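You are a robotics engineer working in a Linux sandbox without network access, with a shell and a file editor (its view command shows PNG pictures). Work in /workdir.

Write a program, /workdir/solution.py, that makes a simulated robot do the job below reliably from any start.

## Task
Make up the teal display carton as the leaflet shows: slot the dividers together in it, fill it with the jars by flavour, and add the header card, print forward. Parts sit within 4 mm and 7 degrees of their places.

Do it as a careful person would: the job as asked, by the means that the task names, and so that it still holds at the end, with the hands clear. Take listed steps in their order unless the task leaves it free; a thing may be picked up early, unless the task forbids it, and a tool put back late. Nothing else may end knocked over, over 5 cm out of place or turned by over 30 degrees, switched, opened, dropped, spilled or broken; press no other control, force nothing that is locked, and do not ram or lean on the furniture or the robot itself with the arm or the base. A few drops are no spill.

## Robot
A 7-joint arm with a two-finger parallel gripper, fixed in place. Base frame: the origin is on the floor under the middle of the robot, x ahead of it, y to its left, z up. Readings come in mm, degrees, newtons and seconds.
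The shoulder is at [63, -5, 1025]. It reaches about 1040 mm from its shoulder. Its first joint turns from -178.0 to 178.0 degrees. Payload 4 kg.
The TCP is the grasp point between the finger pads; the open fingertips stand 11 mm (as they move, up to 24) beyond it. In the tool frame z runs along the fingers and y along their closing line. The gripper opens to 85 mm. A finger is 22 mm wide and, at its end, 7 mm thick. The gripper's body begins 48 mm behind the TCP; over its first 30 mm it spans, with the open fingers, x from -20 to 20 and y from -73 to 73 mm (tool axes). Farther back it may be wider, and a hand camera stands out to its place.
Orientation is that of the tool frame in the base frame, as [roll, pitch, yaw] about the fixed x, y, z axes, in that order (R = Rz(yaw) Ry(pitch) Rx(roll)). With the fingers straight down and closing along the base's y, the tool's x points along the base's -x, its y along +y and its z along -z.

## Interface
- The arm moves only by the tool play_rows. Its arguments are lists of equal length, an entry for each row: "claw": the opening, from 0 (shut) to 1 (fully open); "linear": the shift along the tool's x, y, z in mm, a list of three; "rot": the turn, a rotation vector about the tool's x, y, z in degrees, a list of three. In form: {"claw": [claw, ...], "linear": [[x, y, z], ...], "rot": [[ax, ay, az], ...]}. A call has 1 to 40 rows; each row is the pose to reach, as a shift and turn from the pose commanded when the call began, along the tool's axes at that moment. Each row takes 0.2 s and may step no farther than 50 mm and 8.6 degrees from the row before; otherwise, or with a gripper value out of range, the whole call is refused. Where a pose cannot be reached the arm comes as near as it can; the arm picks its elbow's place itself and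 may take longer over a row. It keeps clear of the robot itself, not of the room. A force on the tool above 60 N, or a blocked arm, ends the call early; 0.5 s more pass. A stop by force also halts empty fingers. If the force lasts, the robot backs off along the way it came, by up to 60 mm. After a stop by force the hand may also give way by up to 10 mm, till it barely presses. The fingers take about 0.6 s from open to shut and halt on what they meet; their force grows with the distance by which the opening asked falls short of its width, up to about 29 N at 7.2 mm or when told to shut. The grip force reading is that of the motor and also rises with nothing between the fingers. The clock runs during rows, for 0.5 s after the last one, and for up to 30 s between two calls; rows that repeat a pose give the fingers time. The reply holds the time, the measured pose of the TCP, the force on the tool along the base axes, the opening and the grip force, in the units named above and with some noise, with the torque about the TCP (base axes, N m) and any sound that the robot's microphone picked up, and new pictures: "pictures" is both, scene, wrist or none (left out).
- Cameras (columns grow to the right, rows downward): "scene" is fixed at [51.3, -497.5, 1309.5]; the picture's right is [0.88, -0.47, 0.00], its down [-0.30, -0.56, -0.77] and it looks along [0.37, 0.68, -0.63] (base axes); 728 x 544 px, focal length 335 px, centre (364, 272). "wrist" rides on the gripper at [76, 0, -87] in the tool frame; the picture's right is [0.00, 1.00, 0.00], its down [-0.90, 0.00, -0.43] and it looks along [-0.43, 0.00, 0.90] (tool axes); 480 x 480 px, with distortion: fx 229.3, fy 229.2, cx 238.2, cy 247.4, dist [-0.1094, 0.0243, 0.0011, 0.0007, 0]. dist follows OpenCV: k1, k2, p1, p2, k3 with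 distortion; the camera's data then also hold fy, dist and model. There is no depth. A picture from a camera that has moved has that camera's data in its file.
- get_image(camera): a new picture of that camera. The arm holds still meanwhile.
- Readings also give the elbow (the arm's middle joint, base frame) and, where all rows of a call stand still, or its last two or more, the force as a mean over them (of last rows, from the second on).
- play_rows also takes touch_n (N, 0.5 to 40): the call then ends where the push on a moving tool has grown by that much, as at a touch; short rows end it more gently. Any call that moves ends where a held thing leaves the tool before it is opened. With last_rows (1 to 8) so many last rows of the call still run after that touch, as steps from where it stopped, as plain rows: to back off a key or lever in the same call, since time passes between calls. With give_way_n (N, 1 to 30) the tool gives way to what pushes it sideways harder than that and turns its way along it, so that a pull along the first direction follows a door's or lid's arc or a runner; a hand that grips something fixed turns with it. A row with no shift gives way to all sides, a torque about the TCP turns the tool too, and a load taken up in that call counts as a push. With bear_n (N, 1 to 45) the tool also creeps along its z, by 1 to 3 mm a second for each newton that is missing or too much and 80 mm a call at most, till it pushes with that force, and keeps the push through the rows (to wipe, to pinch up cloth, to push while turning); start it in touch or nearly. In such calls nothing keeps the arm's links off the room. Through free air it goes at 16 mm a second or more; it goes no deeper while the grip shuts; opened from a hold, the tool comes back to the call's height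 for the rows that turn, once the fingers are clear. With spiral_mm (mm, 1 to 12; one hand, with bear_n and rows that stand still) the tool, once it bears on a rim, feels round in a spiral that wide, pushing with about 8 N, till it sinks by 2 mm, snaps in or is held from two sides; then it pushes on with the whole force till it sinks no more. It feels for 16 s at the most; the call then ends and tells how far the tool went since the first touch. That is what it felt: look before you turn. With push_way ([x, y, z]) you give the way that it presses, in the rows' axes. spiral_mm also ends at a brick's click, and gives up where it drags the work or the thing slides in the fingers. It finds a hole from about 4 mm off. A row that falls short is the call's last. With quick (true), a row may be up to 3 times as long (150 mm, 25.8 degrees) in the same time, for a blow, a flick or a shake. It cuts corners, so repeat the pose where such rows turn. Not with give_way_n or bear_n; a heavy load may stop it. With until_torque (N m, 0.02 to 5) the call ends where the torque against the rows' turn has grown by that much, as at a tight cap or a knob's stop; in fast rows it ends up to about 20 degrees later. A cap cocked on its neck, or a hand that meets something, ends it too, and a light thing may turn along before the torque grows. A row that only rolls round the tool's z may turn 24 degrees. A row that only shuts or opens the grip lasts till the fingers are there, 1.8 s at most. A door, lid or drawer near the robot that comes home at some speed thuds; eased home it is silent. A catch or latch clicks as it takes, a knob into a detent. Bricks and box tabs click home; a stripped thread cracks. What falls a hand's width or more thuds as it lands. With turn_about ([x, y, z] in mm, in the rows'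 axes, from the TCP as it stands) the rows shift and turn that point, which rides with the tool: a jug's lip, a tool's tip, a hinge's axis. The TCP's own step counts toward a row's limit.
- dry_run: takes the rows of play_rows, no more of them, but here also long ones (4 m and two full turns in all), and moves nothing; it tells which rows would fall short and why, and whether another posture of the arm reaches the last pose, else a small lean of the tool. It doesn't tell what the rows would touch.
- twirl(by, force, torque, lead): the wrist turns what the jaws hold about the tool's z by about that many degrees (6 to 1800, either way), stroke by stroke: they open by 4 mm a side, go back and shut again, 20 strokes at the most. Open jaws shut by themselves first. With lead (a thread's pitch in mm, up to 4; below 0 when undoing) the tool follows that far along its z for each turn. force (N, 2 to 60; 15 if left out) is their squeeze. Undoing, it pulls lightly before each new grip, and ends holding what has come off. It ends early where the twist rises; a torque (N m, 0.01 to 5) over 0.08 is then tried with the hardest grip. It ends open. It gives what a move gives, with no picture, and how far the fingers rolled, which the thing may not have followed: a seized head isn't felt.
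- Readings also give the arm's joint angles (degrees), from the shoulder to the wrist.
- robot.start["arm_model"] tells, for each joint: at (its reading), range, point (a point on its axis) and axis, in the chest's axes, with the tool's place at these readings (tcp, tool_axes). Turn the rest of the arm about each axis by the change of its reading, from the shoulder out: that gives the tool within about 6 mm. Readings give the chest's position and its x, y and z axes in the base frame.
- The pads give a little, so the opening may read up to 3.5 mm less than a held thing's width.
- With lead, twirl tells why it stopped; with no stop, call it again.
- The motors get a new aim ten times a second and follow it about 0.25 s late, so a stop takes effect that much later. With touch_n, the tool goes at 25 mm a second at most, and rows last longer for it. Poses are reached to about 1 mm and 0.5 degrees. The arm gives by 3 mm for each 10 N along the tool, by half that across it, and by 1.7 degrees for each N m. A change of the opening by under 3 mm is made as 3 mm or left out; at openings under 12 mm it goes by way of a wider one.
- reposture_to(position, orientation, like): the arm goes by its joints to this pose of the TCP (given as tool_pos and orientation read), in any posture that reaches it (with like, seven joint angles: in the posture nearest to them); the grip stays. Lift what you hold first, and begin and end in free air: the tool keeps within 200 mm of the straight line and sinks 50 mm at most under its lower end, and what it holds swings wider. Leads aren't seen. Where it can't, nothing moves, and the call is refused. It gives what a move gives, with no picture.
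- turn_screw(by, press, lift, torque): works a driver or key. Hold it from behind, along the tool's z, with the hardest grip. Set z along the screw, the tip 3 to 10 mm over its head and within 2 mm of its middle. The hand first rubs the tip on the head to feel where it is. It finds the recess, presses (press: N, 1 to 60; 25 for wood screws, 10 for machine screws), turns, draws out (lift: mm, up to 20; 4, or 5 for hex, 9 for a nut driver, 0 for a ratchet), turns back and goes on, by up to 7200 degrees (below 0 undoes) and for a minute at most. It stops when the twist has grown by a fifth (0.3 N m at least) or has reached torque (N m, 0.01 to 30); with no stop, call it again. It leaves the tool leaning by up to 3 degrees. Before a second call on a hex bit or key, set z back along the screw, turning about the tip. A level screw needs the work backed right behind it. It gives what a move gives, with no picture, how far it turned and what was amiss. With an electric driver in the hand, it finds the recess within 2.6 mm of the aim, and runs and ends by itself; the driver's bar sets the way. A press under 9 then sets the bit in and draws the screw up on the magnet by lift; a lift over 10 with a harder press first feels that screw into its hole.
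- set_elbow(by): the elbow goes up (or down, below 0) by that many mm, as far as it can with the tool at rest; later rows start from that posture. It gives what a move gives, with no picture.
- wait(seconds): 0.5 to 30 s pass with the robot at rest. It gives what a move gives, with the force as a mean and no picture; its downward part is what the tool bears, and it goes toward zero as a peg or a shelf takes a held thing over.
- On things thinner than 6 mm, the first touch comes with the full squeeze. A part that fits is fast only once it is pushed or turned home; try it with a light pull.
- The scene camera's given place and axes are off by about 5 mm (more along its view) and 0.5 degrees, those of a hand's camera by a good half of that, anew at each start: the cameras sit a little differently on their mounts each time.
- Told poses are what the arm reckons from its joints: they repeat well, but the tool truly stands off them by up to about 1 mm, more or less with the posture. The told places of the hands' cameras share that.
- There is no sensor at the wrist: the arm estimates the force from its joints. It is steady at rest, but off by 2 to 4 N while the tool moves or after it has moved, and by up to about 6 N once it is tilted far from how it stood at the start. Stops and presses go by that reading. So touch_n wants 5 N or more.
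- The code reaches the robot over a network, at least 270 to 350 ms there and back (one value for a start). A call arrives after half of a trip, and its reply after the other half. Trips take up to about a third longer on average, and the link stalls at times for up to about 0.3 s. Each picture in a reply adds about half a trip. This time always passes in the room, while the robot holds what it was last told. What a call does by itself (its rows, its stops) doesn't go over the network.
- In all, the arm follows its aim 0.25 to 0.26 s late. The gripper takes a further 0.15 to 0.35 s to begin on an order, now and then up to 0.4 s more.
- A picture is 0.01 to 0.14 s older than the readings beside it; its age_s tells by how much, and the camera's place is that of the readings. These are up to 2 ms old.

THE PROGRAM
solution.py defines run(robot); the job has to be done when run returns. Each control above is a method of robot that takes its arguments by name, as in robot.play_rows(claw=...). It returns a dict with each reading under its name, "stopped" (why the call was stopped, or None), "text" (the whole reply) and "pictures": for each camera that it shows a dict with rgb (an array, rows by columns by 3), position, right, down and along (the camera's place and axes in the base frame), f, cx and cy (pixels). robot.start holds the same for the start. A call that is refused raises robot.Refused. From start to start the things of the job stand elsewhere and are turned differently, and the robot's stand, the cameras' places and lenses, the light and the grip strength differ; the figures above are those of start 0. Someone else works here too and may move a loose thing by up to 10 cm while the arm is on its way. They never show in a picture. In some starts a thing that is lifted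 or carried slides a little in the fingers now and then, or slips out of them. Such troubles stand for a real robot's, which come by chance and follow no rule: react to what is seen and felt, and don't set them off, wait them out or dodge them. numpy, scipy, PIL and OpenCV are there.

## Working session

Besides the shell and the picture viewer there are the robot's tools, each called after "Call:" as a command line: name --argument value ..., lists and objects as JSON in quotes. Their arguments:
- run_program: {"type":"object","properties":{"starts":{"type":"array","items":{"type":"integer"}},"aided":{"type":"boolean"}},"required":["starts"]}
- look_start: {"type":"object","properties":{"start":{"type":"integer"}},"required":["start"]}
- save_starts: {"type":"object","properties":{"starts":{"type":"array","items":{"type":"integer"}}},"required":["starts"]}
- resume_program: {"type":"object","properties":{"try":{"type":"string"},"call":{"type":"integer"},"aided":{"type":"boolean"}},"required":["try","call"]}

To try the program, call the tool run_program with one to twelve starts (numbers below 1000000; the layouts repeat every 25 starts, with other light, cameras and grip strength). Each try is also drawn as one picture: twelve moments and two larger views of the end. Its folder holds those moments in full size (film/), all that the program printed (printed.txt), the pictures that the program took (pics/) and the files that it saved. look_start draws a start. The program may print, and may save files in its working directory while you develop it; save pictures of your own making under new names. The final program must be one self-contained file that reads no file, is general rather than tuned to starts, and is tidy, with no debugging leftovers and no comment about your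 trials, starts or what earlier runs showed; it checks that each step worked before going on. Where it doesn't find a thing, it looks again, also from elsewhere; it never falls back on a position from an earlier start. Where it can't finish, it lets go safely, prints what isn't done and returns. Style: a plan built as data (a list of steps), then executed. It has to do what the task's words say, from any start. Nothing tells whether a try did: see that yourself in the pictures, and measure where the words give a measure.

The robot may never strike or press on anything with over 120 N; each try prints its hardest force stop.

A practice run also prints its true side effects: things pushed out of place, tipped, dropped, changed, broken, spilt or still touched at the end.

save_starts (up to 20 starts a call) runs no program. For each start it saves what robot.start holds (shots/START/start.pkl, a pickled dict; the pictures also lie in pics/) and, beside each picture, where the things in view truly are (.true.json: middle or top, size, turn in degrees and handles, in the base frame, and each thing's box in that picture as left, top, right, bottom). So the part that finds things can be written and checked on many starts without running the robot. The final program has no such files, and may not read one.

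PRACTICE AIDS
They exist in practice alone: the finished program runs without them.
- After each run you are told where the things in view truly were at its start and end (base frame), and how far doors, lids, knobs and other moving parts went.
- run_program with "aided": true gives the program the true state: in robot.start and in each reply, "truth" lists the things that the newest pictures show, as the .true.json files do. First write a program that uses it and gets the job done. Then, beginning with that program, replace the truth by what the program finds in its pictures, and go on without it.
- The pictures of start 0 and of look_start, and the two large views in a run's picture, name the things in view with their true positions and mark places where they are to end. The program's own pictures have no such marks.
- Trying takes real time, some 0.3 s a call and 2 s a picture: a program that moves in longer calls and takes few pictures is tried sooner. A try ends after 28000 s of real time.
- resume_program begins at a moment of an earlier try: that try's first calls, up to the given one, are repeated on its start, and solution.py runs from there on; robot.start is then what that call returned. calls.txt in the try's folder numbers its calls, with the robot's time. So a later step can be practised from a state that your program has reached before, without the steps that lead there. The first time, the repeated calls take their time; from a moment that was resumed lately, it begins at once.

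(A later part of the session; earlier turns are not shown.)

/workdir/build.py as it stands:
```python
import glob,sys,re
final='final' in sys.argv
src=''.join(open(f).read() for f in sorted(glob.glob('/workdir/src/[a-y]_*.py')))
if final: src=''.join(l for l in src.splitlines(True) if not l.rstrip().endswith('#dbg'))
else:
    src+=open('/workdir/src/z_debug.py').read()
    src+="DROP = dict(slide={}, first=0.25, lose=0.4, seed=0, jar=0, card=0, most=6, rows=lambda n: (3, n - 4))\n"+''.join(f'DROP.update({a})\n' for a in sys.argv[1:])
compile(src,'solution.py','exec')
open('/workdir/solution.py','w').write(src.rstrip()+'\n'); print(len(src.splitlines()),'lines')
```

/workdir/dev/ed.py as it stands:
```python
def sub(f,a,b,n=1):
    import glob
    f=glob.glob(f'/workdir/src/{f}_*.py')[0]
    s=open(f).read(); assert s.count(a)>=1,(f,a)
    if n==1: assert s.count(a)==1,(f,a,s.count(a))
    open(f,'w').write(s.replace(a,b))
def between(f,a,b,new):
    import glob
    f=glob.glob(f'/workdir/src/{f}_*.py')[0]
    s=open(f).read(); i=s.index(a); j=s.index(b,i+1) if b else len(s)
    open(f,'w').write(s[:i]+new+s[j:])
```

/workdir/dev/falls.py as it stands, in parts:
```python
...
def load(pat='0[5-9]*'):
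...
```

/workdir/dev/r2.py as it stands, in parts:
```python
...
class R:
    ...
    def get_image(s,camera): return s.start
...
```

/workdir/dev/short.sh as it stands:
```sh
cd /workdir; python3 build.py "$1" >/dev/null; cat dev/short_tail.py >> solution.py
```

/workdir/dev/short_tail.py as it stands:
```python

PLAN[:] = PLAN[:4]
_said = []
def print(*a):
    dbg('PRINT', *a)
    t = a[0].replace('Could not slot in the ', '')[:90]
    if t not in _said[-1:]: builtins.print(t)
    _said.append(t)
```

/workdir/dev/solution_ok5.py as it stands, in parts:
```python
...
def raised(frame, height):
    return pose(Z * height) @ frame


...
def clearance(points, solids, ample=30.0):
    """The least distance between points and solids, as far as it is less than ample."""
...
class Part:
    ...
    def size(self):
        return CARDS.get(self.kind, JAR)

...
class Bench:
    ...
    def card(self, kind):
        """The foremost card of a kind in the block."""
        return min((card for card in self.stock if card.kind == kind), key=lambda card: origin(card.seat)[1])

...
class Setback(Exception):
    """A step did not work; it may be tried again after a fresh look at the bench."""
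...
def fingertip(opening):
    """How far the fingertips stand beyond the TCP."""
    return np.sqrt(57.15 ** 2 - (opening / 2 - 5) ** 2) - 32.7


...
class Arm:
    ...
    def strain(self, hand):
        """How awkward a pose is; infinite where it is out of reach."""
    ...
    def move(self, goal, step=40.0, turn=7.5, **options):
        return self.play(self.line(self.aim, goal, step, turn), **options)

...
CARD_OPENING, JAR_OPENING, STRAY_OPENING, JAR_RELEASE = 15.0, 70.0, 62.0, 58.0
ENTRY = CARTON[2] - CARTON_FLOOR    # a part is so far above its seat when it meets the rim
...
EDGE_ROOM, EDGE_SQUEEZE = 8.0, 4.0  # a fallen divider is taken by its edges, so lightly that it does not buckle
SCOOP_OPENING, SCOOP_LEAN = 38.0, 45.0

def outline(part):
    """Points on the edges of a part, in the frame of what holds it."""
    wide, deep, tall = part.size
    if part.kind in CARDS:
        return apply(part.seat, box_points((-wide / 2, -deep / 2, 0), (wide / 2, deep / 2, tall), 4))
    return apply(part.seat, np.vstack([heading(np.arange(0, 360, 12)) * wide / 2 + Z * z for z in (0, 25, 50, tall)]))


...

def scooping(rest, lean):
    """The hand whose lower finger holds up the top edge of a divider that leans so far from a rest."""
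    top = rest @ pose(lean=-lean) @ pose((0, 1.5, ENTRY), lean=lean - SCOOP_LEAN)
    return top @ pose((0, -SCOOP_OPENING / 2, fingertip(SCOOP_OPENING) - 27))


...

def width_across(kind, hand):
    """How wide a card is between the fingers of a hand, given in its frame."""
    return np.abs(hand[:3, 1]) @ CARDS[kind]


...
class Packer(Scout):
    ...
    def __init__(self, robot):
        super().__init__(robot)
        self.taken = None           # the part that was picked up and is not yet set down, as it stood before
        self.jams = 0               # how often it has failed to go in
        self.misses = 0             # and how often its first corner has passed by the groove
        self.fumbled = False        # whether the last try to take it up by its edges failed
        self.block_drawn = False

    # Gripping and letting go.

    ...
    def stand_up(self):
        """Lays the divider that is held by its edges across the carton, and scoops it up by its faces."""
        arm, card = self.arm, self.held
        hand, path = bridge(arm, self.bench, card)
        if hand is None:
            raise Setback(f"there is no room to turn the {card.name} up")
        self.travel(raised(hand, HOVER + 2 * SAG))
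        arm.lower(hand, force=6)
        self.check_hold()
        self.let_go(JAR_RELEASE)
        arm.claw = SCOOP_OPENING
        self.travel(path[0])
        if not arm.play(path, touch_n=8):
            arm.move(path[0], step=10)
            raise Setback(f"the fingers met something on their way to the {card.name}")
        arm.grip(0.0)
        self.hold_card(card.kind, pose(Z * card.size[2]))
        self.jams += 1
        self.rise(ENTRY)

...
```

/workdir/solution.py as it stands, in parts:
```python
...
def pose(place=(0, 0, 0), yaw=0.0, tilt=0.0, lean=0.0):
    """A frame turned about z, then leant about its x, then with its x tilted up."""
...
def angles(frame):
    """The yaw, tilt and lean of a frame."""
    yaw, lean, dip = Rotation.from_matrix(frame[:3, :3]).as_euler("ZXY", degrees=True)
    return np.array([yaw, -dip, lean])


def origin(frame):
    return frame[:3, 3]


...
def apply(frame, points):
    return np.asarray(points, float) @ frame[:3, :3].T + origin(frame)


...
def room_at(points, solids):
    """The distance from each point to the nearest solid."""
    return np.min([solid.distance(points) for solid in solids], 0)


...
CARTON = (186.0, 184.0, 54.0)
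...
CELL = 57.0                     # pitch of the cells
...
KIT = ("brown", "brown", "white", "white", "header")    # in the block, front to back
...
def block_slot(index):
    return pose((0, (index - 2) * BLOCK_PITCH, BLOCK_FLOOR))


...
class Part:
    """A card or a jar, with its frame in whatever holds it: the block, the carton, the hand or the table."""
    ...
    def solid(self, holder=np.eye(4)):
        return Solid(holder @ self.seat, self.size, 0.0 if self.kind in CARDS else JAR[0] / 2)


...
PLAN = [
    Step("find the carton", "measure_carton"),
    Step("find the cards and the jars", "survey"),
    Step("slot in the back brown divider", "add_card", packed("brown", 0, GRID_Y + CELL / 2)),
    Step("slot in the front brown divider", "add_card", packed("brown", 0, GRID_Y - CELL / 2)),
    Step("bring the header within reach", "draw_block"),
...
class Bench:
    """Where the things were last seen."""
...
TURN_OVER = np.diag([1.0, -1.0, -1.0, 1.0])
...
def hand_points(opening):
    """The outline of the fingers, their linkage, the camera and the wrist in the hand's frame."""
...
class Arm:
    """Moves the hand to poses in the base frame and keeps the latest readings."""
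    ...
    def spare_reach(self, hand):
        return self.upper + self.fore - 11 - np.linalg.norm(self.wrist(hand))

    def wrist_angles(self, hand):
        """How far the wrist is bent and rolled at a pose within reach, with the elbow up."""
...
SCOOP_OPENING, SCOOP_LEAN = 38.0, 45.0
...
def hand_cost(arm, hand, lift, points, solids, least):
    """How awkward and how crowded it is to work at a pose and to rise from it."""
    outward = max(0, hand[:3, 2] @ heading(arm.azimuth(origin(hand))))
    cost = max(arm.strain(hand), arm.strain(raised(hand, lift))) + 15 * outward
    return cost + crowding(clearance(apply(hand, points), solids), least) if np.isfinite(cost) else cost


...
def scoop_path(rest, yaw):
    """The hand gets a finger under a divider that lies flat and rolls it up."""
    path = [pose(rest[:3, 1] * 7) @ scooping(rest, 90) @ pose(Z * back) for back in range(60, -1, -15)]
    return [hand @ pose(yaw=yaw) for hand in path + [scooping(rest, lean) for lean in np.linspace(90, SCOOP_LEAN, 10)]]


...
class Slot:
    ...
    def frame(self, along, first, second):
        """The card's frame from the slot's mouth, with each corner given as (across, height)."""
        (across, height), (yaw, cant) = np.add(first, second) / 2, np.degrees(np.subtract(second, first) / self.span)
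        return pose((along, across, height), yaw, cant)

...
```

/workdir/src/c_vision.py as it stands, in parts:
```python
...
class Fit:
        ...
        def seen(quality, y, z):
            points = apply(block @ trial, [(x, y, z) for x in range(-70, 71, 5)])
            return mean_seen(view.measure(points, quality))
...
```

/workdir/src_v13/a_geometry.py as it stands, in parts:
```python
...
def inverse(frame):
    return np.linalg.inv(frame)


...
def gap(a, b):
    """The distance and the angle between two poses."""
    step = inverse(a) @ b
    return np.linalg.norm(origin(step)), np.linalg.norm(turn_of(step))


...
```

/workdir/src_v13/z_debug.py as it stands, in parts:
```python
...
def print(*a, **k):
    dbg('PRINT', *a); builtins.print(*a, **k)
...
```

View /workdir/dev/m.png

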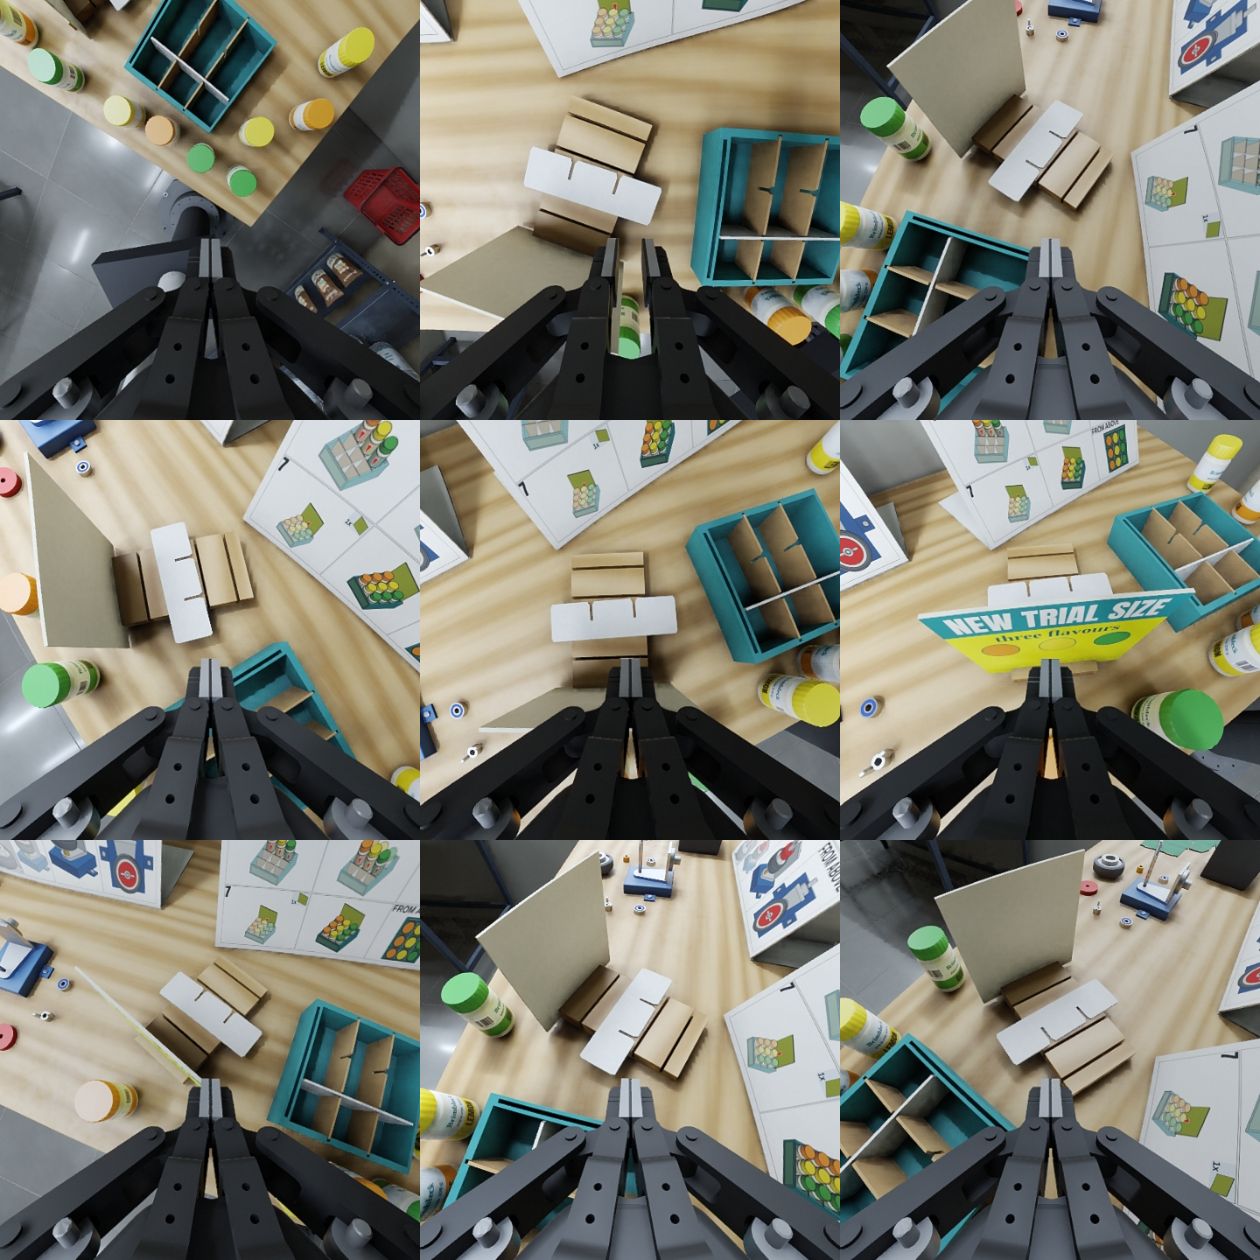

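```bash
cd /workdir && python3 build.py >/dev/null && cat >> solution.py <<'E'

def run(robot):
    s = robot.start
    print({k: s[k] for k in ("tool_pos", "orientation", "wrist_force", "ft_torque", "opening", "joint angles", "elbow", "stopped")})
    robot.get_image(camera="scene"); robot.get_image(camera="wrist")
    r = robot.wait(seconds=1); print(r["wrist_force"])
E
```

```text
(no output)
```

Call:
resume_program --try "073_start849" --call 125

```text
start 849: the program ran to its end; ended at 613 s after 3 calls; force stops 0; side effects: none; picture: runs/074_start849/film.png
truly, at the start (base frame, mm): display carton middle [560.0, -170.0, 767.0], turned -48.0 degrees; brown divider strip middle [711.0, 53.0, 771.0], turned -157.0 degrees; white divider strip middle [743.0, -22.0, 771.0], turned -157.0 degrees; brown divider strip middle [727.0, 15.0, 771.0], turned -157.0 degrees; white divider strip middle [760.0, -60.0, 771.0], turned -157.0 degrees; header card middle [775.0, -96.0, 821.0], turned -157.0 degrees; orange trial jar middle [679.0, 144.0, 782.0], turned -10.0 degrees; orange trial jar middle [442.0, -81.0, 782.0], turned -49.0 degrees; orange trial jar middle [421.0, -352.0, 782.0], turned -17.0 degrees; lemon trial jar middle [489.0, -20.0, 782.0], turned 164.0 degrees; lemon trial jar middle [408.0, -247.0, 782.0], turned 39.0 degrees; lemon trial jar middle [513.0, -418.0, 782.0], turned -54.0 degrees; guava trial jar middle [584.0, 83.0, 782.0], turned -11.0 degrees; guava trial jar middle [382.0, -139.0, 782.0], turned -56.0 degrees; guava trial jar middle [325.0, -207.0, 782.0], turned -24.0 degrees
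truly, at the end (base frame, mm): display carton middle [553.0, -170.0, 767.0], turned -48.0 degrees; brown divider strip middle [571.0, -154.0, 769.0], turned 132.0 degrees; white divider strip middle [531.0, -151.0, 769.0], turned -138.0 degrees; brown divider strip middle [529.0, -191.0, 769.0], turned 132.0 degrees; white divider strip middle [587.0, -109.0, 795.0], turned 27.0 degrees; header card middle [712.0, 54.0, 821.0], turned -157.0 degrees; orange trial jar middle [679.0, 144.0, 782.0], turned -10.0 degrees; orange trial jar middle [442.0, -81.0, 782.0], turned -49.0 degrees; orange trial jar middle [421.0, -352.0, 782.0], turned -17.0 degrees; lemon trial jar middle [489.0, -20.0, 782.0], turned 164.0 degrees; lemon trial jar middle [408.0, -247.0, 782.0], turned 39.0 degrees; lemon trial jar middle [513.0, -418.0, 782.0], turned -54.0 degrees; guava trial jar middle [584.0, 83.0, 782.0], turned -11.0 degrees; guava trial jar middle [382.0, -139.0, 782.0], turned -56.0 degrees; guava trial jar middle [325.0, -207.0, 782.0], turned -24.0 degrees; slotted block middle [745.0, -24.0, 751.0], turned -158.0 degrees
{'tool_pos': [606.1, -158.6, 845.4], 'orientation': [-136.3, -0.9, 25.5], 'wrist_force': [1.5, -0.2, 1.5], 'ft_torque': [-0.22, 0.22, 0.17], 'opening': 38.1, 'joint angles': [-33.3, 82.4, -42.1, 15.2, 10.1, 117.6, 42.0], 'elbow': [404.0, -234.0, 1085.0], 'stopped': None}
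[1.5, -0.2, 1.5]
```

```bash
cd /workdir && ls shots | tr '\n' ' ' | cut -c1-200; sed -n 60,127p src/b_things.py
```

```text
0 1 10 11 12 13 14 15 16 17 18 19 2 20 21 22 23 24 3 4 401 404 5 510 513 516 6 600 601 602 603 604 605 606 607 608 609 610 611 612 613 614 615 616 617 618 619 620 621 622 623 624 625 626 627 628 629 6

@dataclass
class Step:
    """A line of the plan: what it says, the Packer's method that does it and the part as it ends in the carton."""
    text: str
    action: str
    part: Part = None


def packed(kind, x, y, yaw=0.0):
    return Part(kind, pose((x, y, CARTON_FLOOR), yaw))


ROWS = {"back": GRID_Y + CELL, "middle": GRID_Y, "front": GRID_Y - CELL}
COLUMNS = {"orange": -CELL, "lemon": 0.0, "guava": CELL}
SPARE_SLOTS = [block_slot(0), block_slot(1)]
HEADER = packed("header", 0, HEADER_Y)

PLAN = [
    Step("find the carton", "measure_carton"),
    Step("find the cards and the jars", "survey"),
    Step("slot in the back brown divider", "add_card", packed("brown", 0, GRID_Y + CELL / 2)),
    Step("slot in the front brown divider", "add_card", packed("brown", 0, GRID_Y - CELL / 2)),
    Step("bring the header within reach", "draw_block"),
    Step("slot in the left white divider", "add_card", packed("white", -CELL / 2, GRID_Y, 90)),
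    Step("set the header aside to make room for the hand", "set_header_aside"),
    Step("slot in the right white divider", "add_card", packed("white", CELL / 2, GRID_Y, 90)),
    *(Step(f"put the {flavour} jar in the {row} row", "add_jar", packed(flavour, x, y))
      for row, y in ROWS.items() for flavour, x in COLUMNS.items()),
    Step("check the jars", "check_display"),
    Step("bring the header's slot within reach", "draw_carton"),
    Step("add the header card, print forward", "add_card", HEADER),
    Step("put the carton back", "return_carton"),
    Step("check the display", "check_display"),
]


@dataclass
class Bench:
    """Where the things were last seen."""
    carton: np.ndarray = None
    block: np.ndarray = None
    stock: list = field(default_factory=lambda: [Part(kind, block_slot(k)) for k, kind in enumerate(KIT)])
    jars: list = field(default_factory=list)        # standing on the table
    strays: list = field(default_factory=list)      # jars that have come to rest in any other way
    spots: list = field(default_factory=list)       # where the jars stood at first
    contents: list = field(default_factory=list)

    @property
    def table(self):
        return TABLE if self.carton is None else origin(self.carton)[2]

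    def card(self, kind):
        """The foremost card of a kind in the block."""
        return min((card for card in self.stock if card.kind == kind), key=lambda card: origin(card.seat)[1])

    def empty_slots(self):
        return [slot for slot in map(block_slot, range(len(KIT)))
                if all(gap(slot, card.seat)[0] > BLOCK_PITCH / 2 for card in self.stock)]

    def missing(self):
        """The flavours of the jars that are not accounted for."""
        kinds = [part.kind for part in self.contents + self.jars + self.strays]
        return [flavour for flavour in COLUMNS for _ in range(len(ROWS) - kinds.count(flavour))]

    def on_carton(self, jar):
        return Solid(self.carton, (*CARTON[:2], 300)).distance(jar.middle) < JAR[0] / 3
```

Call:
save_starts --starts '[849]'

```text
shots/849: start.pkl, pics/000_scene.true.json, pics/000_wrist.true.json
```

```bash
cd /workdir && python3 build.py >/dev/null && cat > dev/s3.py <<'E'
import sys,pickle; sys.path.insert(0,'/workdir')
from solution import *
def mkarm(n):
    st=pickle.load(open(f'/workdir/shots/{n}/start.pkl','rb'))
    class R:
        start=st
        def get_image(s,camera): return st
    return Arm(R())
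if __name__=='__main__':
    arm=mkarm(849)
    J=[('orange',679,144),('orange',442,-81),('orange',421,-352),('lemon',489,-20),('lemon',408,-247),('lemon',513,-418),('guava',584,83),('guava',382,-139),('guava',325,-207)]
    bench=Bench(pose((553,-170,740),-48),pose((745,-24,740),-158+0),[Part('header',block_slot(0))],[Part(k,pose((x,y,740))) for k,x,y in J],[],[],[s.part for s in PLAN[2:6] if s.part])
    print(bench.stock[0].solid(bench.block).frame[:3,3],arm.upper,arm.fore,arm.neck)
    h=pose((606.1,-158.6,845.4)); h[:3,:3]=Rotation.from_euler('xyz',[-136.3,-0.9,25.5],degrees=True).as_matrix(); h=h@TURN_OVER
    print(arm.wrist_angles(h),arm.spare_reach(h),angles(h))
    solids, points = bench.solids(), hand_points(SCOOP_OPENING)
    half = np.arange(15, 83 - 6)
    under = np.array([[[(s * x, y, -1) for x in half] for s in (-1, 1)] for y in (-8, 15, 38)])
    out=[]
    for yaw, x, y in itertools.product(range(0, 360, 15), CELL * np.array([0, -0.5, 0.5, -1, 1]), range(5, 100, 10)):
        rest = bench.carton @ pose(yaw=yaw) @ pose((x, -y, CARTON[2]))
        if room_at(apply(rest, under), solids).min(-1).max() < 0:
            for w in (0,180):
                path=scoop_path(rest,w); st=(*path[4:6], path[-1])
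                c=max(hand_cost(arm, stage, 40, points, solids, 3) for stage in st)
                if np.isfinite(c): out.append((round(c,1),yaw,x,y,w,round(max(arm.wrist_angles(p)[0] for p in path)),round(min(arm.spare_reach(p) for p in path))))
    print(len(out))
    for o in sorted(out)[:22]: print(*o)
E
python3 dev/s3.py
```

```text
[714.28  52.03 746.  ] 420.8420249927519 314.4245219444565 309.50016155084637
(np.float64(118.72614769763055), 49.01969133513316) -3.8202955835184866 [26.36  1.24 43.69]/workdir/solution.py:1032: RuntimeWarning: invalid value encountered in sqrt
  elbow = out * along + unit(Z - out * out[2]) * np.sqrt(self.upper ** 2 - along ** 2)
Traceback (most recent call last):
  File "/workdir/dev/s3.py", line 26, in <module>
    if np.isfinite(c): out.append((round(c,1),yaw,x,y,w,round(max(arm.wrist_angles(p)[0] for p in path)),round(min(arm.spare_reach(p) for p in path))))
                                                        ~~~~~^^^^^^^^^^^^^^^^^^^^^^^^^^^^^^^^^^^^^^^^^^^
ValueError: cannot convert float NaN to integer
```

```bash
cd /workdir && sed -i 's/st=(\*path\[4:6\], path\[-1\])/st=(path[0],*path[4:6], path[-1])/' dev/s3.py && python3 dev/s3.py
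```

```text
[714.28  52.03 746.  ] 420.8420249927519 314.4245219444565 309.50016155084637
(np.float64(118.72614769763055), 49.01969133513316) -3.8202955835184866 [26.36  1.24 43.69]
0
```

```bash
cd /workdir && python3 - <<'E' 2>&1 | grep -v Warn
s=open('dev/s3.py').read()
s=s[:s.index("                c=max(")]+'''                cl=min(clearance(apply(p,points),solids) for p in st[1:])
                if cl>-2: out.append((round(max(max(arm.strain(p),arm.strain(raised(p,40))) for p in st[1:]),1),yaw,x,y,w,'cl',round(cl),*[np.round([*arm.wrist_angles(p),arm.spare_reach(p)]) for p in (path[0],path[2],path[4])]))
    print(len(out)); seen=set()
    for o in sorted(out,key=lambda o:(o[0],-o[6])):
        if (o[1],o[4]) not in seen: seen.add((o[1],o[4])); print(*o)
'''
exec(s)
E
```

```text
  elbow = out * along + unit(Z - out * out[2]) * np.sqrt(self.upper ** 2 - along ** 2)
[714.28  52.03 746.  ] 420.8420249927519 314.4245219444565 309.50016155084637
(np.float64(118.72614769763055), 49.01969133513316) -3.8202955835184866 [26.36  1.24 43.69]
916
0.0 75 57.0 65 0 cl 1 [ 44.  46. 281.] [ 42.  49. 275.] [ 41.  51. 268.]
0.0 180 -28.5 35 180 cl 0 [ 56.  45. 238.] [ 53.  47. 239.] [ 51.  49. 239.]
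0.0 0 28.5 45 0 cl -1 [107.  46.  20.] [101.  48.  36.] [96. 50. 51.]
0.0 15 0.0 75 0 cl -1 [ 86.  48. 106.] [ 82.  49. 119.] [ 78.  50. 130.]
0.0 30 0.0 55 0 cl -1 [ 75.  46. 150.] [ 72.  47. 159.] [ 68.  48. 167.]
0.0 45 0.0 25 0 cl -1 [ 65.  46. 204.] [ 62.  48. 210.] [ 59.  50. 215.]
0.0 60 28.5 25 0 cl -1 [ 55.  46. 247.] [ 52.  48. 248.] [ 50.  50. 247.]
0.0 195 -28.5 5 180 cl -1 [ 71.  43. 162.] [ 67.  44. 169.] [ 64.  46. 174.]
0.0 210 -28.5 25 180 cl -1 [ 83.  42. 103.] [ 79.  44. 113.] [ 75.  45. 123.]
0.0 225 0.0 5 180 cl -1 [97. 47. 56.] [92. 48. 70.] [88. 50. 84.]
0.0 240 -28.5 55 180 cl -1 [107.  47.  22.] [101.  49.  38.] [96. 51. 53.]
0.1 90 57.0 85 0 cl 2 [ 35.  56. 331.] [ 34.  59. 319.] [ 34.  61. 305.]
0.1 165 0.0 75 180 cl -1 [ 42.  54. 323.] [ 41.  57. 317.] [ 40.  60. 309.]
0.1 255 57.0 75 180 cl -1 [107.  64.  48.] [101.  66.  68.] [96. 67. 87.]
0.1 345 -28.5 75 0 cl -1 [108.  60.  40.] [102.  62.  59.] [96. 63. 77.]
0.2 150 0.0 75 180 cl -1 [ 36.  66. 374.] [ 36.  69. 362.] [ 36.  72. 348.]
0.4 135 0.0 5 180 cl -2 [ 42.  87. 471.] [ 44.  89. 456.] [ 45.  90. 438.]
0.7 105 -28.5 15 0 cl -1 [ 43.  89. 481.] [ 45.  90. 464.] [ 46.  90. 445.]
0.8 330 -28.5 95 0 cl -1 [114.  69.  27.] [107.  70.  47.] [101.  71.  67.]
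0.9 120 -28.5 5 180 cl -2 [ 44.  90. 493.] [ 47.  90. 475.] [ 47.  90. 454.]
1.1 120 -28.5 5 0 cl -2 [ 44.  90. 493.] [ 47.  90. 475.] [ 47.  90. 454.]
1.1 135 0.0 5 0 cl -2 [ 42.  93. 471.] [ 44.  91. 456.] [ 45.  90. 438.]
1.2 90 -57.0 35 180 cl -1 [ 40.  98. 449.] [ 41.  95. 436.] [ 42.  93. 421.]
1.2 255 57.0 75 0 cl -1 [107. 116.  48.] [101. 114.  68.] [ 96. 113.  87.]
1.3 105 -28.5 15 180 cl -1 [ 43.  91. 481.] [ 45.  90. 464.] [ 46.  90. 445.]
1.3 345 -57.0 65 180 cl -1 [108. 117.  45.] [101. 116.  64.] [ 96. 114.  83.]
1.4 270 57.0 75 180 cl -1 [120.  72.  13.] [111.  74.  34.] [105.  75.  54.]
1.5 240 57.0 45 0 cl -1 [100. 122.  69.] [ 95. 121.  86.] [ 90. 120. 103.]
1.6 0 -57.0 25 180 cl -1 [101. 123.  60.] [ 96. 122.  78.] [ 91. 121.  94.]
1.6 330 -57.0 85 180 cl -2 [115. 109.  26.] [108. 107.  47.] [102. 106.  68.]
1.8 75 -57.0 55 180 cl -1 [ 41. 113. 391.] [ 41. 108. 384.] [ 41. 105. 374.]
1.8 165 57.0 35 0 cl -1 [ 43. 113. 390.] [ 42. 109. 385.] [ 42. 105. 377.]
1.8 225 57.0 45 0 cl -1 [ 86. 126. 125.] [ 82. 125. 140.] [ 78. 123. 153.]
1.8 315 -28.5 95 0 cl -1 [123.  79.   6.] [114.  80.  27.] [107.  81.  49.]
1.9 15 -57.0 35 180 cl -1 [ 86. 126. 126.] [ 82. 125. 141.] [ 77. 124. 155.]
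2.0 150 -28.5 25 0 cl -1 [ 39. 114. 379.] [ 38. 111. 370.] [ 38. 108. 359.]
2.0 180 57.0 25 0 cl -1 [ 51. 122. 322.] [ 49. 119. 324.] [ 47. 116. 324.]
2.0 210 57.0 45 0 cl -1 [ 74. 128. 187.] [ 70. 126. 199.] [ 66. 124. 209.]
2.1 195 57.0 35 0 cl -1 [ 62. 127. 252.] [ 59. 125. 259.] [ 56. 122. 264.]
2.1 270 57.0 75 0 cl -1 [120. 108.  13.] [111. 106.  34.] [105. 105.  54.]
2.2 45 -57.0 55 180 cl -1 [ 59. 127. 266.] [ 56. 125. 272.] [ 53. 122. 276.]
2.2 60 -28.5 25 180 cl -1 [ 52. 126. 304.] [ 49. 123. 305.] [ 47. 120. 304.]
2.2 285 57.0 85 180 cl -1 [128.  83.  -3.] [117.  84.  19.] [110.  84.  40.]
2.2 315 -28.5 95 180 cl -1 [123. 101.   6.] [114. 100.  27.] [107.  99.  49.]
2.4 285 57.0 85 0 cl -1 [128.  97.  -3.] [117.  96.  19.] [110.  96.  40.]
2.4 300 -28.5 95 180 cl -1 [130.  88.  -5.] [118.  88.  17.] [110.  88.  38.]
2.4 300 28.5 95 0 cl -1 [130.  86.  -6.] [118.  87.  16.] [110.  87.  37.]
2.5 30 0.0 55 180 cl -1 [ 75. 134. 150.] [ 72. 133. 159.] [ 68. 132. 167.]
```

```bash
cd /workdir && python3 - <<'E' 2>&1 | grep -v Warn
s=open('dev/s3.py').read()
s=s[:s.index("    for yaw, x, y in")]+'''
    for yaw, x, y in itertools.product((90,270), (0,57), range(35, 100, 10)):
        rest = bench.carton @ pose(yaw=yaw) @ pose((x, -y, CARTON[2]))
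        sup=room_at(apply(rest, under), solids).min(-1).max()
        path=scoop_path(rest,0)
        print(yaw,x,y,'sup %.1f'%sup,[min((round(clearance(apply(p,points),[so])),k) for k,so in enumerate(solids)) for p in (path[0],path[4],path[5],path[-1])],[float(np.round(max(arm.strain(p),arm.strain(raised(p,40))),1)) for p in (path[0],path[4],path[5],path[-1])])
    print([(k,np.round(so.size).tolist()) for k,so in enumerate(solids) if so.size[0]!=50])
'''
exec(s)
E
```

```text
[714.28  52.03 746.  ] 420.8420249927519 314.4245219444565 309.50016155084637
(np.float64(118.72614769763055), 49.01969133513316) -3.8202955835184866 [26.36  1.24 43.69]
90 0 35 sup -1.0 [(13, 5), (-3, 5), (-1, 2), (16, 0)] [0.2, 0.3, 0.2, 0.1]
90 0 45 sup -1.0 [(16, 5), (-1, 2), (0, 2), (16, 0)] [0.2, 0.2, 0.2, 0.1]
90 0 55 sup -1.0 [(17, 2), (-1, 2), (-1, 2), (16, 0)] [0.2, 0.2, 0.2, 0.1]
90 0 65 sup -1.0 [(18, 2), (-1, 2), (-1, 2), (16, 0)] [0.2, 0.2, 0.2, 0.2]
90 0 75 sup -1.0 [(20, 0), (0, 2), (2, 2), (16, 0)] [0.1, 0.2, 0.2, 0.4]
90 0 85 sup -0.0 [(20, 0), (2, 2), (4, 2), (16, 0)] [0.1, 0.2, 0.2, 0.5]
90 0 95 sup 10.0 [(20, 0), (5, 2), (6, 14), (15, 14)] [0.1, 0.2, 0.2, 0.7]
90 57 35 sup -1.0 [(18, 7), (-1, 2), (-1, 2), (16, 15)] [0.1, 0.1, 0.1, 0.1]
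90 57 45 sup -1.0 [(20, 2), (-1, 2), (0, 2), (16, 15)] [0.1, 0.1, 0.1, 0.1]
90 57 55 sup -1.0 [(17, 2), (-1, 2), (-1, 2), (16, 15)] [0.1, 0.1, 0.1, 0.1]
90 57 65 sup -1.0 [(18, 2), (-1, 2), (-1, 2), (16, 15)] [0.1, 0.1, 0.1, 0.1]
90 57 75 sup -1.0 [(20, 15), (0, 2), (2, 2), (16, 15)] [0.1, 0.1, 0.1, 0.0]
90 57 85 sup -0.0 [(20, 15), (2, 2), (4, 2), (16, 15)] [0.1, 0.1, 0.1, 0.0]
90 57 95 sup 10.0 [(20, 15), (5, 2), (6, 14), (15, 14)] [0.1, 0.1, 0.1, 0.0]
270 0 35 sup -1.0 [(20, 0), (4, 14), (6, 2), (16, 0)] [inf, inf, inf, inf]
270 0 45 sup -1.0 [(20, 0), (7, 2), (9, 0), (11, 2)] [inf, inf, inf, inf]
270 0 55 sup -1.0 [(20, 0), (9, 0), (3, 2), (10, 2)] [inf, inf, inf, inf]
270 0 65 sup -1.0 [(20, 0), (0, 2), (-1, 2), (16, 0)] [inf, inf, 2.8, 2.9]
270 0 75 sup -1.0 [(20, 0), (-1, 2), (-1, 2), (16, 0)] [inf, 2.7, 2.5, 2.6]
270 0 85 sup -0.0 [(20, 0), (-1, 2), (-1, 2), (16, 0)] [inf, 2.4, 2.2, 2.3]
270 0 95 sup 10.0 [(20, 0), (-1, 2), (-1, 2), (15, 13)] [inf, 2.1, 1.9, 2.0]
270 57 35 sup -1.0 [(20, 1), (4, 14), (6, 2), (16, 1)] [inf, inf, inf, inf]
270 57 45 sup -1.0 [(20, 1), (7, 2), (9, 1), (11, 2)] [inf, inf, 2.8, 2.9]
270 57 55 sup -1.0 [(20, 1), (9, 1), (3, 2), (10, 2)] [inf, 2.7, 2.5, 2.6]
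270 57 65 sup -1.0 [(20, 1), (0, 2), (-1, 2), (16, 1)] [inf, 2.4, 2.1, 2.3]
270 57 75 sup -1.0 [(20, 1), (-1, 2), (-1, 2), (16, 1)] [inf, 2.1, 1.8, 2.0]
270 57 85 sup 0.0 [(20, 1), (-1, 2), (-1, 2), (16, 1)] [inf, 1.8, 1.6, 1.7]
270 57 95 sup 10.0 [(20, 1), (-1, 2), (-1, 2), (15, 13)] [inf, 1.5, 1.3, 1.5]
[(0, [178.0, 3.0, 50.0]), (1, [178.0, 3.0, 50.0]), (2, [166.0, 3.0, 50.0]), (3, [160.0, 3.0, 150.0]), (13, [9.0, 184.0, 54.0]), (14, [9.0, 184.0, 54.0]), (15, [186.0, 12.0, 54.0]), (16, [186.0, 4.0, 54.0]), (17, [100.0, 200.0, 22.0])]
```

```bash
cd /workdir/dev && python3 - <<'E'
from ed import *
sub('e','SCOOP_OPENING, SCOOP_LEAN = 38.0, 45.0','SCOOP_OPENING, SCOOP_SLANTS = 38.0, (45.0, 37.0)')
between('e','def scooping(rest, lean):','def width_across','''def scooping(rest, lean, slant):
    """The slanted hand whose lower finger holds up the top edge of a divider that leans so far from a rest."""
    top = rest @ pose(lean=-lean) @ pose((0, 1.5, ENTRY), lean=lean - slant)
    return top @ pose((0, -SCOOP_OPENING / 2, fingertip(SCOOP_OPENING) - 27))


def scoop_path(rest, yaw, slant):
    """The hand gets a finger under a divider that lies flat and rolls it up."""
    path = [pose(rest[:3, 1] * 7) @ scooping(rest, 90, slant) @ pose(Z * back) for back in range(60, -1, -15)]
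    return [hand @ pose(yaw=yaw) for hand in path + [scooping(rest, lean, slant) for lean in np.linspace(90, slant, 10)]]


def bridge(arm, bench, held, shunned):
    """Where to lay a divider flat across the carton: the hand's frame for that, and its path to scoop it up there.

    Paths with the hand turned much as in one of the shunned poses are avoided.
    """
    solids, points, best = bench.solids(), hand_points(SCOOP_OPENING), (np.inf, None, None)
    half = np.arange(15, held.size[0] / 2 - 6)
    under = np.array([[[(s * x, y, -1) for x in half] for s in (-1, 1)] for y in (-8, 15, 38)])
    for yaw, x, y in itertools.product(range(0, 360, 15), CELL * np.array([0, -0.5, 0.5, -1, 1]), range(5, 100, 10)):
        rest = bench.carton @ pose(yaw=yaw) @ pose((x, -y, CARTON[2]))
        hand = rest @ pose(2 * Z, lean=-90) @ inverse(held.seat)
        if room_at(apply(rest, under), solids).min(-1).max() < 0 and clearance(apply(raised(hand, 8), outline(held)), solids) > 7:
            laying = min(z + hand_cost(arm, raised(hand, z), 60, hand_points(JAR_RELEASE), solids, -1) for z in (10, 18, 26))
            for slant, turn in itertools.product(SCOOP_SLANTS, (0, 180)):
                path = scoop_path(rest, turn, slant)
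                cost = laying - slant / 2 + 5 * sum(gap(path[0], other)[1] < 25 for other in shunned)
                if cost < best[0]:
                    cost += max(hand_cost(arm, path[k], 40, points, solids, 3) for k in (0, 4, 5, -1))
                    best = min(best, (cost, hand, path), key=lambda way: way[0])
    return best[1:]


''')
sub('g','''        self.block_drawn = False

''','''        self.failed_scoops = []
        self.block_drawn = False

''')
sub('g','bridge(arm, self.bench, card)','bridge(arm, self.bench, card, self.failed_scoops)')
sub('g','''            arm.move(path[0], step=10)
            raise Setback(f"the fingers met something on their way to the {card.name}")''','''            self.failed_scoops.append(path[0])
            arm.move(path[0], step=10)
            raise Setback(f"the fingers did not get under the {card.name}")''')
E
cd .. && grep -n SCOOP_LEAN src/*; python3 build.py && python3 -c "
import json;d=json.load(open('shots/3/pics/000_scene.true.json'));print(str(d)[:500])"; grep -n "^def gap" -A4 src/a_geometry.py; ls dev/*.py | tr '\n' ' '
```

```text
2438 lines
{'time_s': 0.0, 'things': [{'name': 'display carton', 'centre': [673.0, -199.0, 767.0], 'size': [186.0, 184.0, 54.0], 'yaw': -93.0, 'tilt': 0, 'foot_top_z': [740.0, 794.0], 'box': [139, 294, 222, 372]}, {'name': 'brown divider strip', 'centre': [583.0, 28.0, 771.0], 'size': [178.0, 3.0, 50.0], 'yaw': -89.0, 'tilt': 0, 'foot_top_z': [746.0, 796.0], 'box': [216, 352, 228, 426]}, {'name': 'white divider strip', 'centre': [665.0, 29.0, 771.0], 'size': [166.0, 3.0, 50.0], 'yaw': -89.0, 'tilt': 0, 'fo
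88:def gap(a, b):
89-    """The distance and the angle between two poses."""
90-    step = inverse(a) @ b
91-    return np.linalg.norm(origin(step)), np.linalg.norm(turn_of(step))
92-
dev/a1.py dev/a2.py dev/a3.py dev/a4.py dev/a5.py dev/a6.py dev/a7.py dev/base.py dev/cal.py dev/cap.py dev/cl.py dev/e1.py dev/e2.py dev/e3.py dev/e4.py dev/ed.py dev/exp1.py dev/exp2.py dev/exp3.py dev/exp4.py dev/exp5.py dev/exp6.py dev/exp7.py dev/exp8.py dev/exp9.py dev/exp_head.py dev/exp_tail.py dev/f1.py dev/f2.py dev/f3.py dev/f4.py dev/falls.py dev/fedstat.py dev/g1.py dev/g2.py dev/grab.py dev/h1.py dev/h2.py dev/h3.py dev/h4.py dev/hd.py dev/hd2.py dev/hues.py dev/k1.py dev/leafs.py dev/lib.py dev/meas71.py dev/mont.py dev/overview.py dev/p1.py dev/p2.py dev/p3.py dev/p4.py dev/plot.py dev/pm.py dev/pv.py dev/r1.py dev/r2.py dev/rec.py dev/rel.py dev/replay.py dev/s1.py dev/s2.py dev/s3.py dev/sets.py dev/short_tail.py dev/solution_ok1.py dev/solution_ok2.py dev/solution_ok3.py dev/solution_ok4.py dev/solution_ok5.py dev/t1.py dev/t2.py dev/t3.py dev/t4.py dev/t5.py dev/t6.py dev/t7.py dev/t8.py dev/t9.py dev/tally.py dev/u1.py dev/u2.py dev/u3.py dev/u4.py dev/u5.py dev/u6.py dev/v.py dev/w1.py dev/w1b.py dev/w2.py dev/w3.py dev/x1.py dev/y1.py dev/y2.py dev/y3.py dev/y4.py dev/y5.py dev/y6.py dev/y7.py dev/y8.py dev/z1.py dev/z2.py dev/z3.py dev/z4.py dev/z5.py dev/z6.py dev/z7.py dev/z8.py dev/z9.py 
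```

```bash
cd /workdir/dev && cat > s4.py <<'E'
from s3 import *
import solution as S, json, glob, time
def world(n):
    T={}
    for f in glob.glob(f'/workdir/shots/{n}/pics/000_*.true.json'):
        for t in json.load(open(f))['things']: T[t['name'],tuple(t.get('centre',()))]=t
    g=lambda w:[t for (k,_),t in T.items() if w in k]
    c=g('display carton')[0]; z=c['foot_top_z'][0]; P=lambda t:pose((*t['centre'][:2],z),t['yaw'])
    block=P(g('header card')[0])@pose((0,-80,0))
    return P(c),block,[Part(t['name'].split()[0],pose(origin(P(t)))) for t in g('trial jar')]
if __name__=='__main__':
  cards=[s.part for s in PLAN if s.part][:4]
  for n in range(int(sys.argv[1]),25,2):
    arm=mkarm(n); c,b,j=world(n); out=[]
    for k in range(4):
        stock=[Part(kind,block_slot(i)) for i,kind in enumerate(KIT)][k+1:] if k<3 else [Part('header',block_slot(0))]
        bench=Bench(c,b,stock,j,[],[],cards[:k]); r=[]
        for yaw in (0,180):
            grip=pose((0,0,25),lean=90)@pose(yaw=yaw)@pose(Z*fingertip(50)); t=time.time()
            h,p=bridge(arm,bench,Part(cards[k].kind,inverse(grip)),[])
            r.append('--' if h is None else '%.0f/%.0f'%(np.degrees(np.arccos(p[0][2,2])),min(clearance(apply(q,hand_points(SCOOP_OPENING)),bench.solids()) for q in p[4:6])))
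        out.append(','.join(r))
    print(n,*out,'%.1fs'%(time.time()-t),sep='  ')
E
(python3 s4.py 0 > /tmp/o0 & python3 s4.py 1 > /tmp/o1; wait); sort -n /tmp/o0 /tmp/o1
```

```text
Still running in the background as job /tmp/bash_jobs.1000/19835efeae6b (pid 28016).
```

```bash
cat /tmp/bash_jobs.1000/19835efeae6b/stdout; tail -3 /tmp/bash_jobs.1000/19835efeae6b/stderr; cat /workdir/dev/exp.sh /workdir/dev/exp_tail.py
```

```text
0  45/10,45/22  45/6,45/9  45/9,45/9  45/7,45/7  13.9s
1  45/8,45/13  45/15,45/9  45/9,45/9  45/7,45/7  11.9s
2  45/10,45/22  45/8,45/9  45/7,45/9  45/7,45/7  12.7s
3  45/22,45/22  45/14,45/8  45/9,45/4  37/5,37/5  10.2s
4  45/10,45/7  45/15,45/8  45/9,45/9  45/7,45/7  11.1s
5  45/22,45/22  45/15,45/8  45/9,45/7  37/5,37/5  10.0s
6  45/13,45/19  45/12,45/14  45/7,45/10  45/5,37/5  11.9s
7  45/8,45/19  45/6,45/8  45/8,45/8  45/7,45/7  9.0s
8  45/22,45/22  45/14,45/15  45/9,45/7  37/5,45/7  10.4s
9  45/10,45/13  45/6,45/9  45/9,45/9  45/7,45/7  10.3s
10  45/10,45/19  45/15,45/15  45/8,45/8  45/7,45/7  12.7s
11  45/10,45/6  45/6,45/9  45/9,45/9  45/7,45/7  11.9s
12  45/19,45/8  45/9,45/14  45/9,45/9  37/5,37/5  12.9s
13  45/22,45/19  45/13,45/12  45/9,45/9  45/7,45/7  11.1s
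14  45/19,45/8  45/8,45/8  45/8,45/8  37/5,37/5  12.5s
15  45/10,45/22  45/8,45/9  45/7,45/9  45/7,45/7  16.1s
16  45/10,45/22  45/6,45/9  45/9,45/9  45/7,45/7  12.5s
17  45/10,45/13  45/6,45/9  45/9,45/9  45/7,45/7  13.9s
18  45/10,45/13  45/6,45/12  45/9,45/9  45/7,45/7  11.4s
19  45/10,45/22  45/8,45/14  45/9,45/9  45/7,45/7  9.2s
20  45/10,45/13  45/6,45/9  45/9,45/9  45/7,45/7  12.4s
21  45/10,45/13  45/6,45/9  45/9,45/9  45/7,45/7  13.0s
22  45/10,45/13  45/6,45/9  45/9,45/9  45/7,45/7  12.2s
23  45/10,45/13  45/6,45/9  45/9,45/9  45/7,45/7  12.0s
24  45/13,45/8  45/12,45/11  45/9,45/9  37/5,37/5  11.3s
cd /workdir && python3 build.py >/dev/null && cat dev/exp_tail.py >> solution.py

def run(robot):
    robot = Recorder(robot)
    p = Packer(robot); arm, bench = p.arm, p.bench
    p.do(PLAN[0]); p.do(PLAN[1])
    rng = np.random.default_rng(int(abs(arm.correction[0, 3]) * 1e4))
    goal = PLAN[2].part
    p.pick_card(goal.kind, bench.carton, seats_of(goal))
    way = -1 if rng.random() < FORWARD else 1
    seat = bench.block @ pose((rng.uniform(-15, 15), rng.uniform(-92, -88) if way < 0 else rng.uniform(-75, -60), 22), rng.uniform(-4, 4))
    hand = seat @ inverse(p.held.seat)
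    builtins.print('set at', origin(inverse(bench.block) @ seat).round())
    arm.lower(raised(hand, -1))
    arm.grip(14)
    arm.move(raised(arm.aim, 16))
    arm.move(pose(bench.block[:3, 1] * 14 * way) @ arm.aim, step=3)
    p.missed_at = p.last_held = seat; p.held = None
    arm.move(pose(bench.block[:3, 1] * 8 * way + Z * 25) @ arm.aim, step=3)
    p.rise(80, look=True)
    first = [True]; real = p.add_card
    def add_card(goal):
        if first.pop() if first else False:
            raise Setback('laid')
        real(goal)
    p.add_card = add_card
    builtins.print('done' if p.do(PLAN[2]) else 'FAILED')
    p.stand_down()
ATTEMPTS = 7
FORWARD = 0.35
_said = []
def print(*a):
    dbg('PRINT', *a)
    builtins.print(a[0].split(': ')[-1])
```

```bash
cd /workdir/dev && python3 - <<'E'
from ed import *
between('e','def scooping(rest, lean, slant):','def bridge','''def scooping(lean, slant):
    """The slanted hand whose lower finger holds up the top edge of a divider that leans so far from its foot."""
    top = pose(lean=-lean) @ pose((0, 1.5, ENTRY), lean=lean - slant)
    return top @ pose((0, -SCOOP_OPENING / 2, fingertip(SCOOP_OPENING) - 27))


@cache
def scoop_path(yaw, slant):
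    """The poses, from its foot, by which the hand gets a finger under a divider that lies flat and rolls it up."""
    approach = [pose(7 * Y) @ scooping(90, slant) @ pose(Z * back) for back in range(60, -1, -15)]
    return np.array(approach + [scooping(lean, slant) for lean in np.linspace(90, slant, 10)]) @ pose(yaw=yaw)


''')
sub('e','path = scoop_path(rest, turn, slant)','path = rest @ scoop_path(turn, slant)')
E
cd .. && sh dev/short.sh "once={3:1},rows=lambda n:(1,7)" && sed -i 's/^PLAN\[:\] = PLAN\[:4\]/PLAN[:] = PLAN[:8]/' solution.py && tail -8 solution.py | head -2
```

```text
PLAN[:] = PLAN[:8]
```

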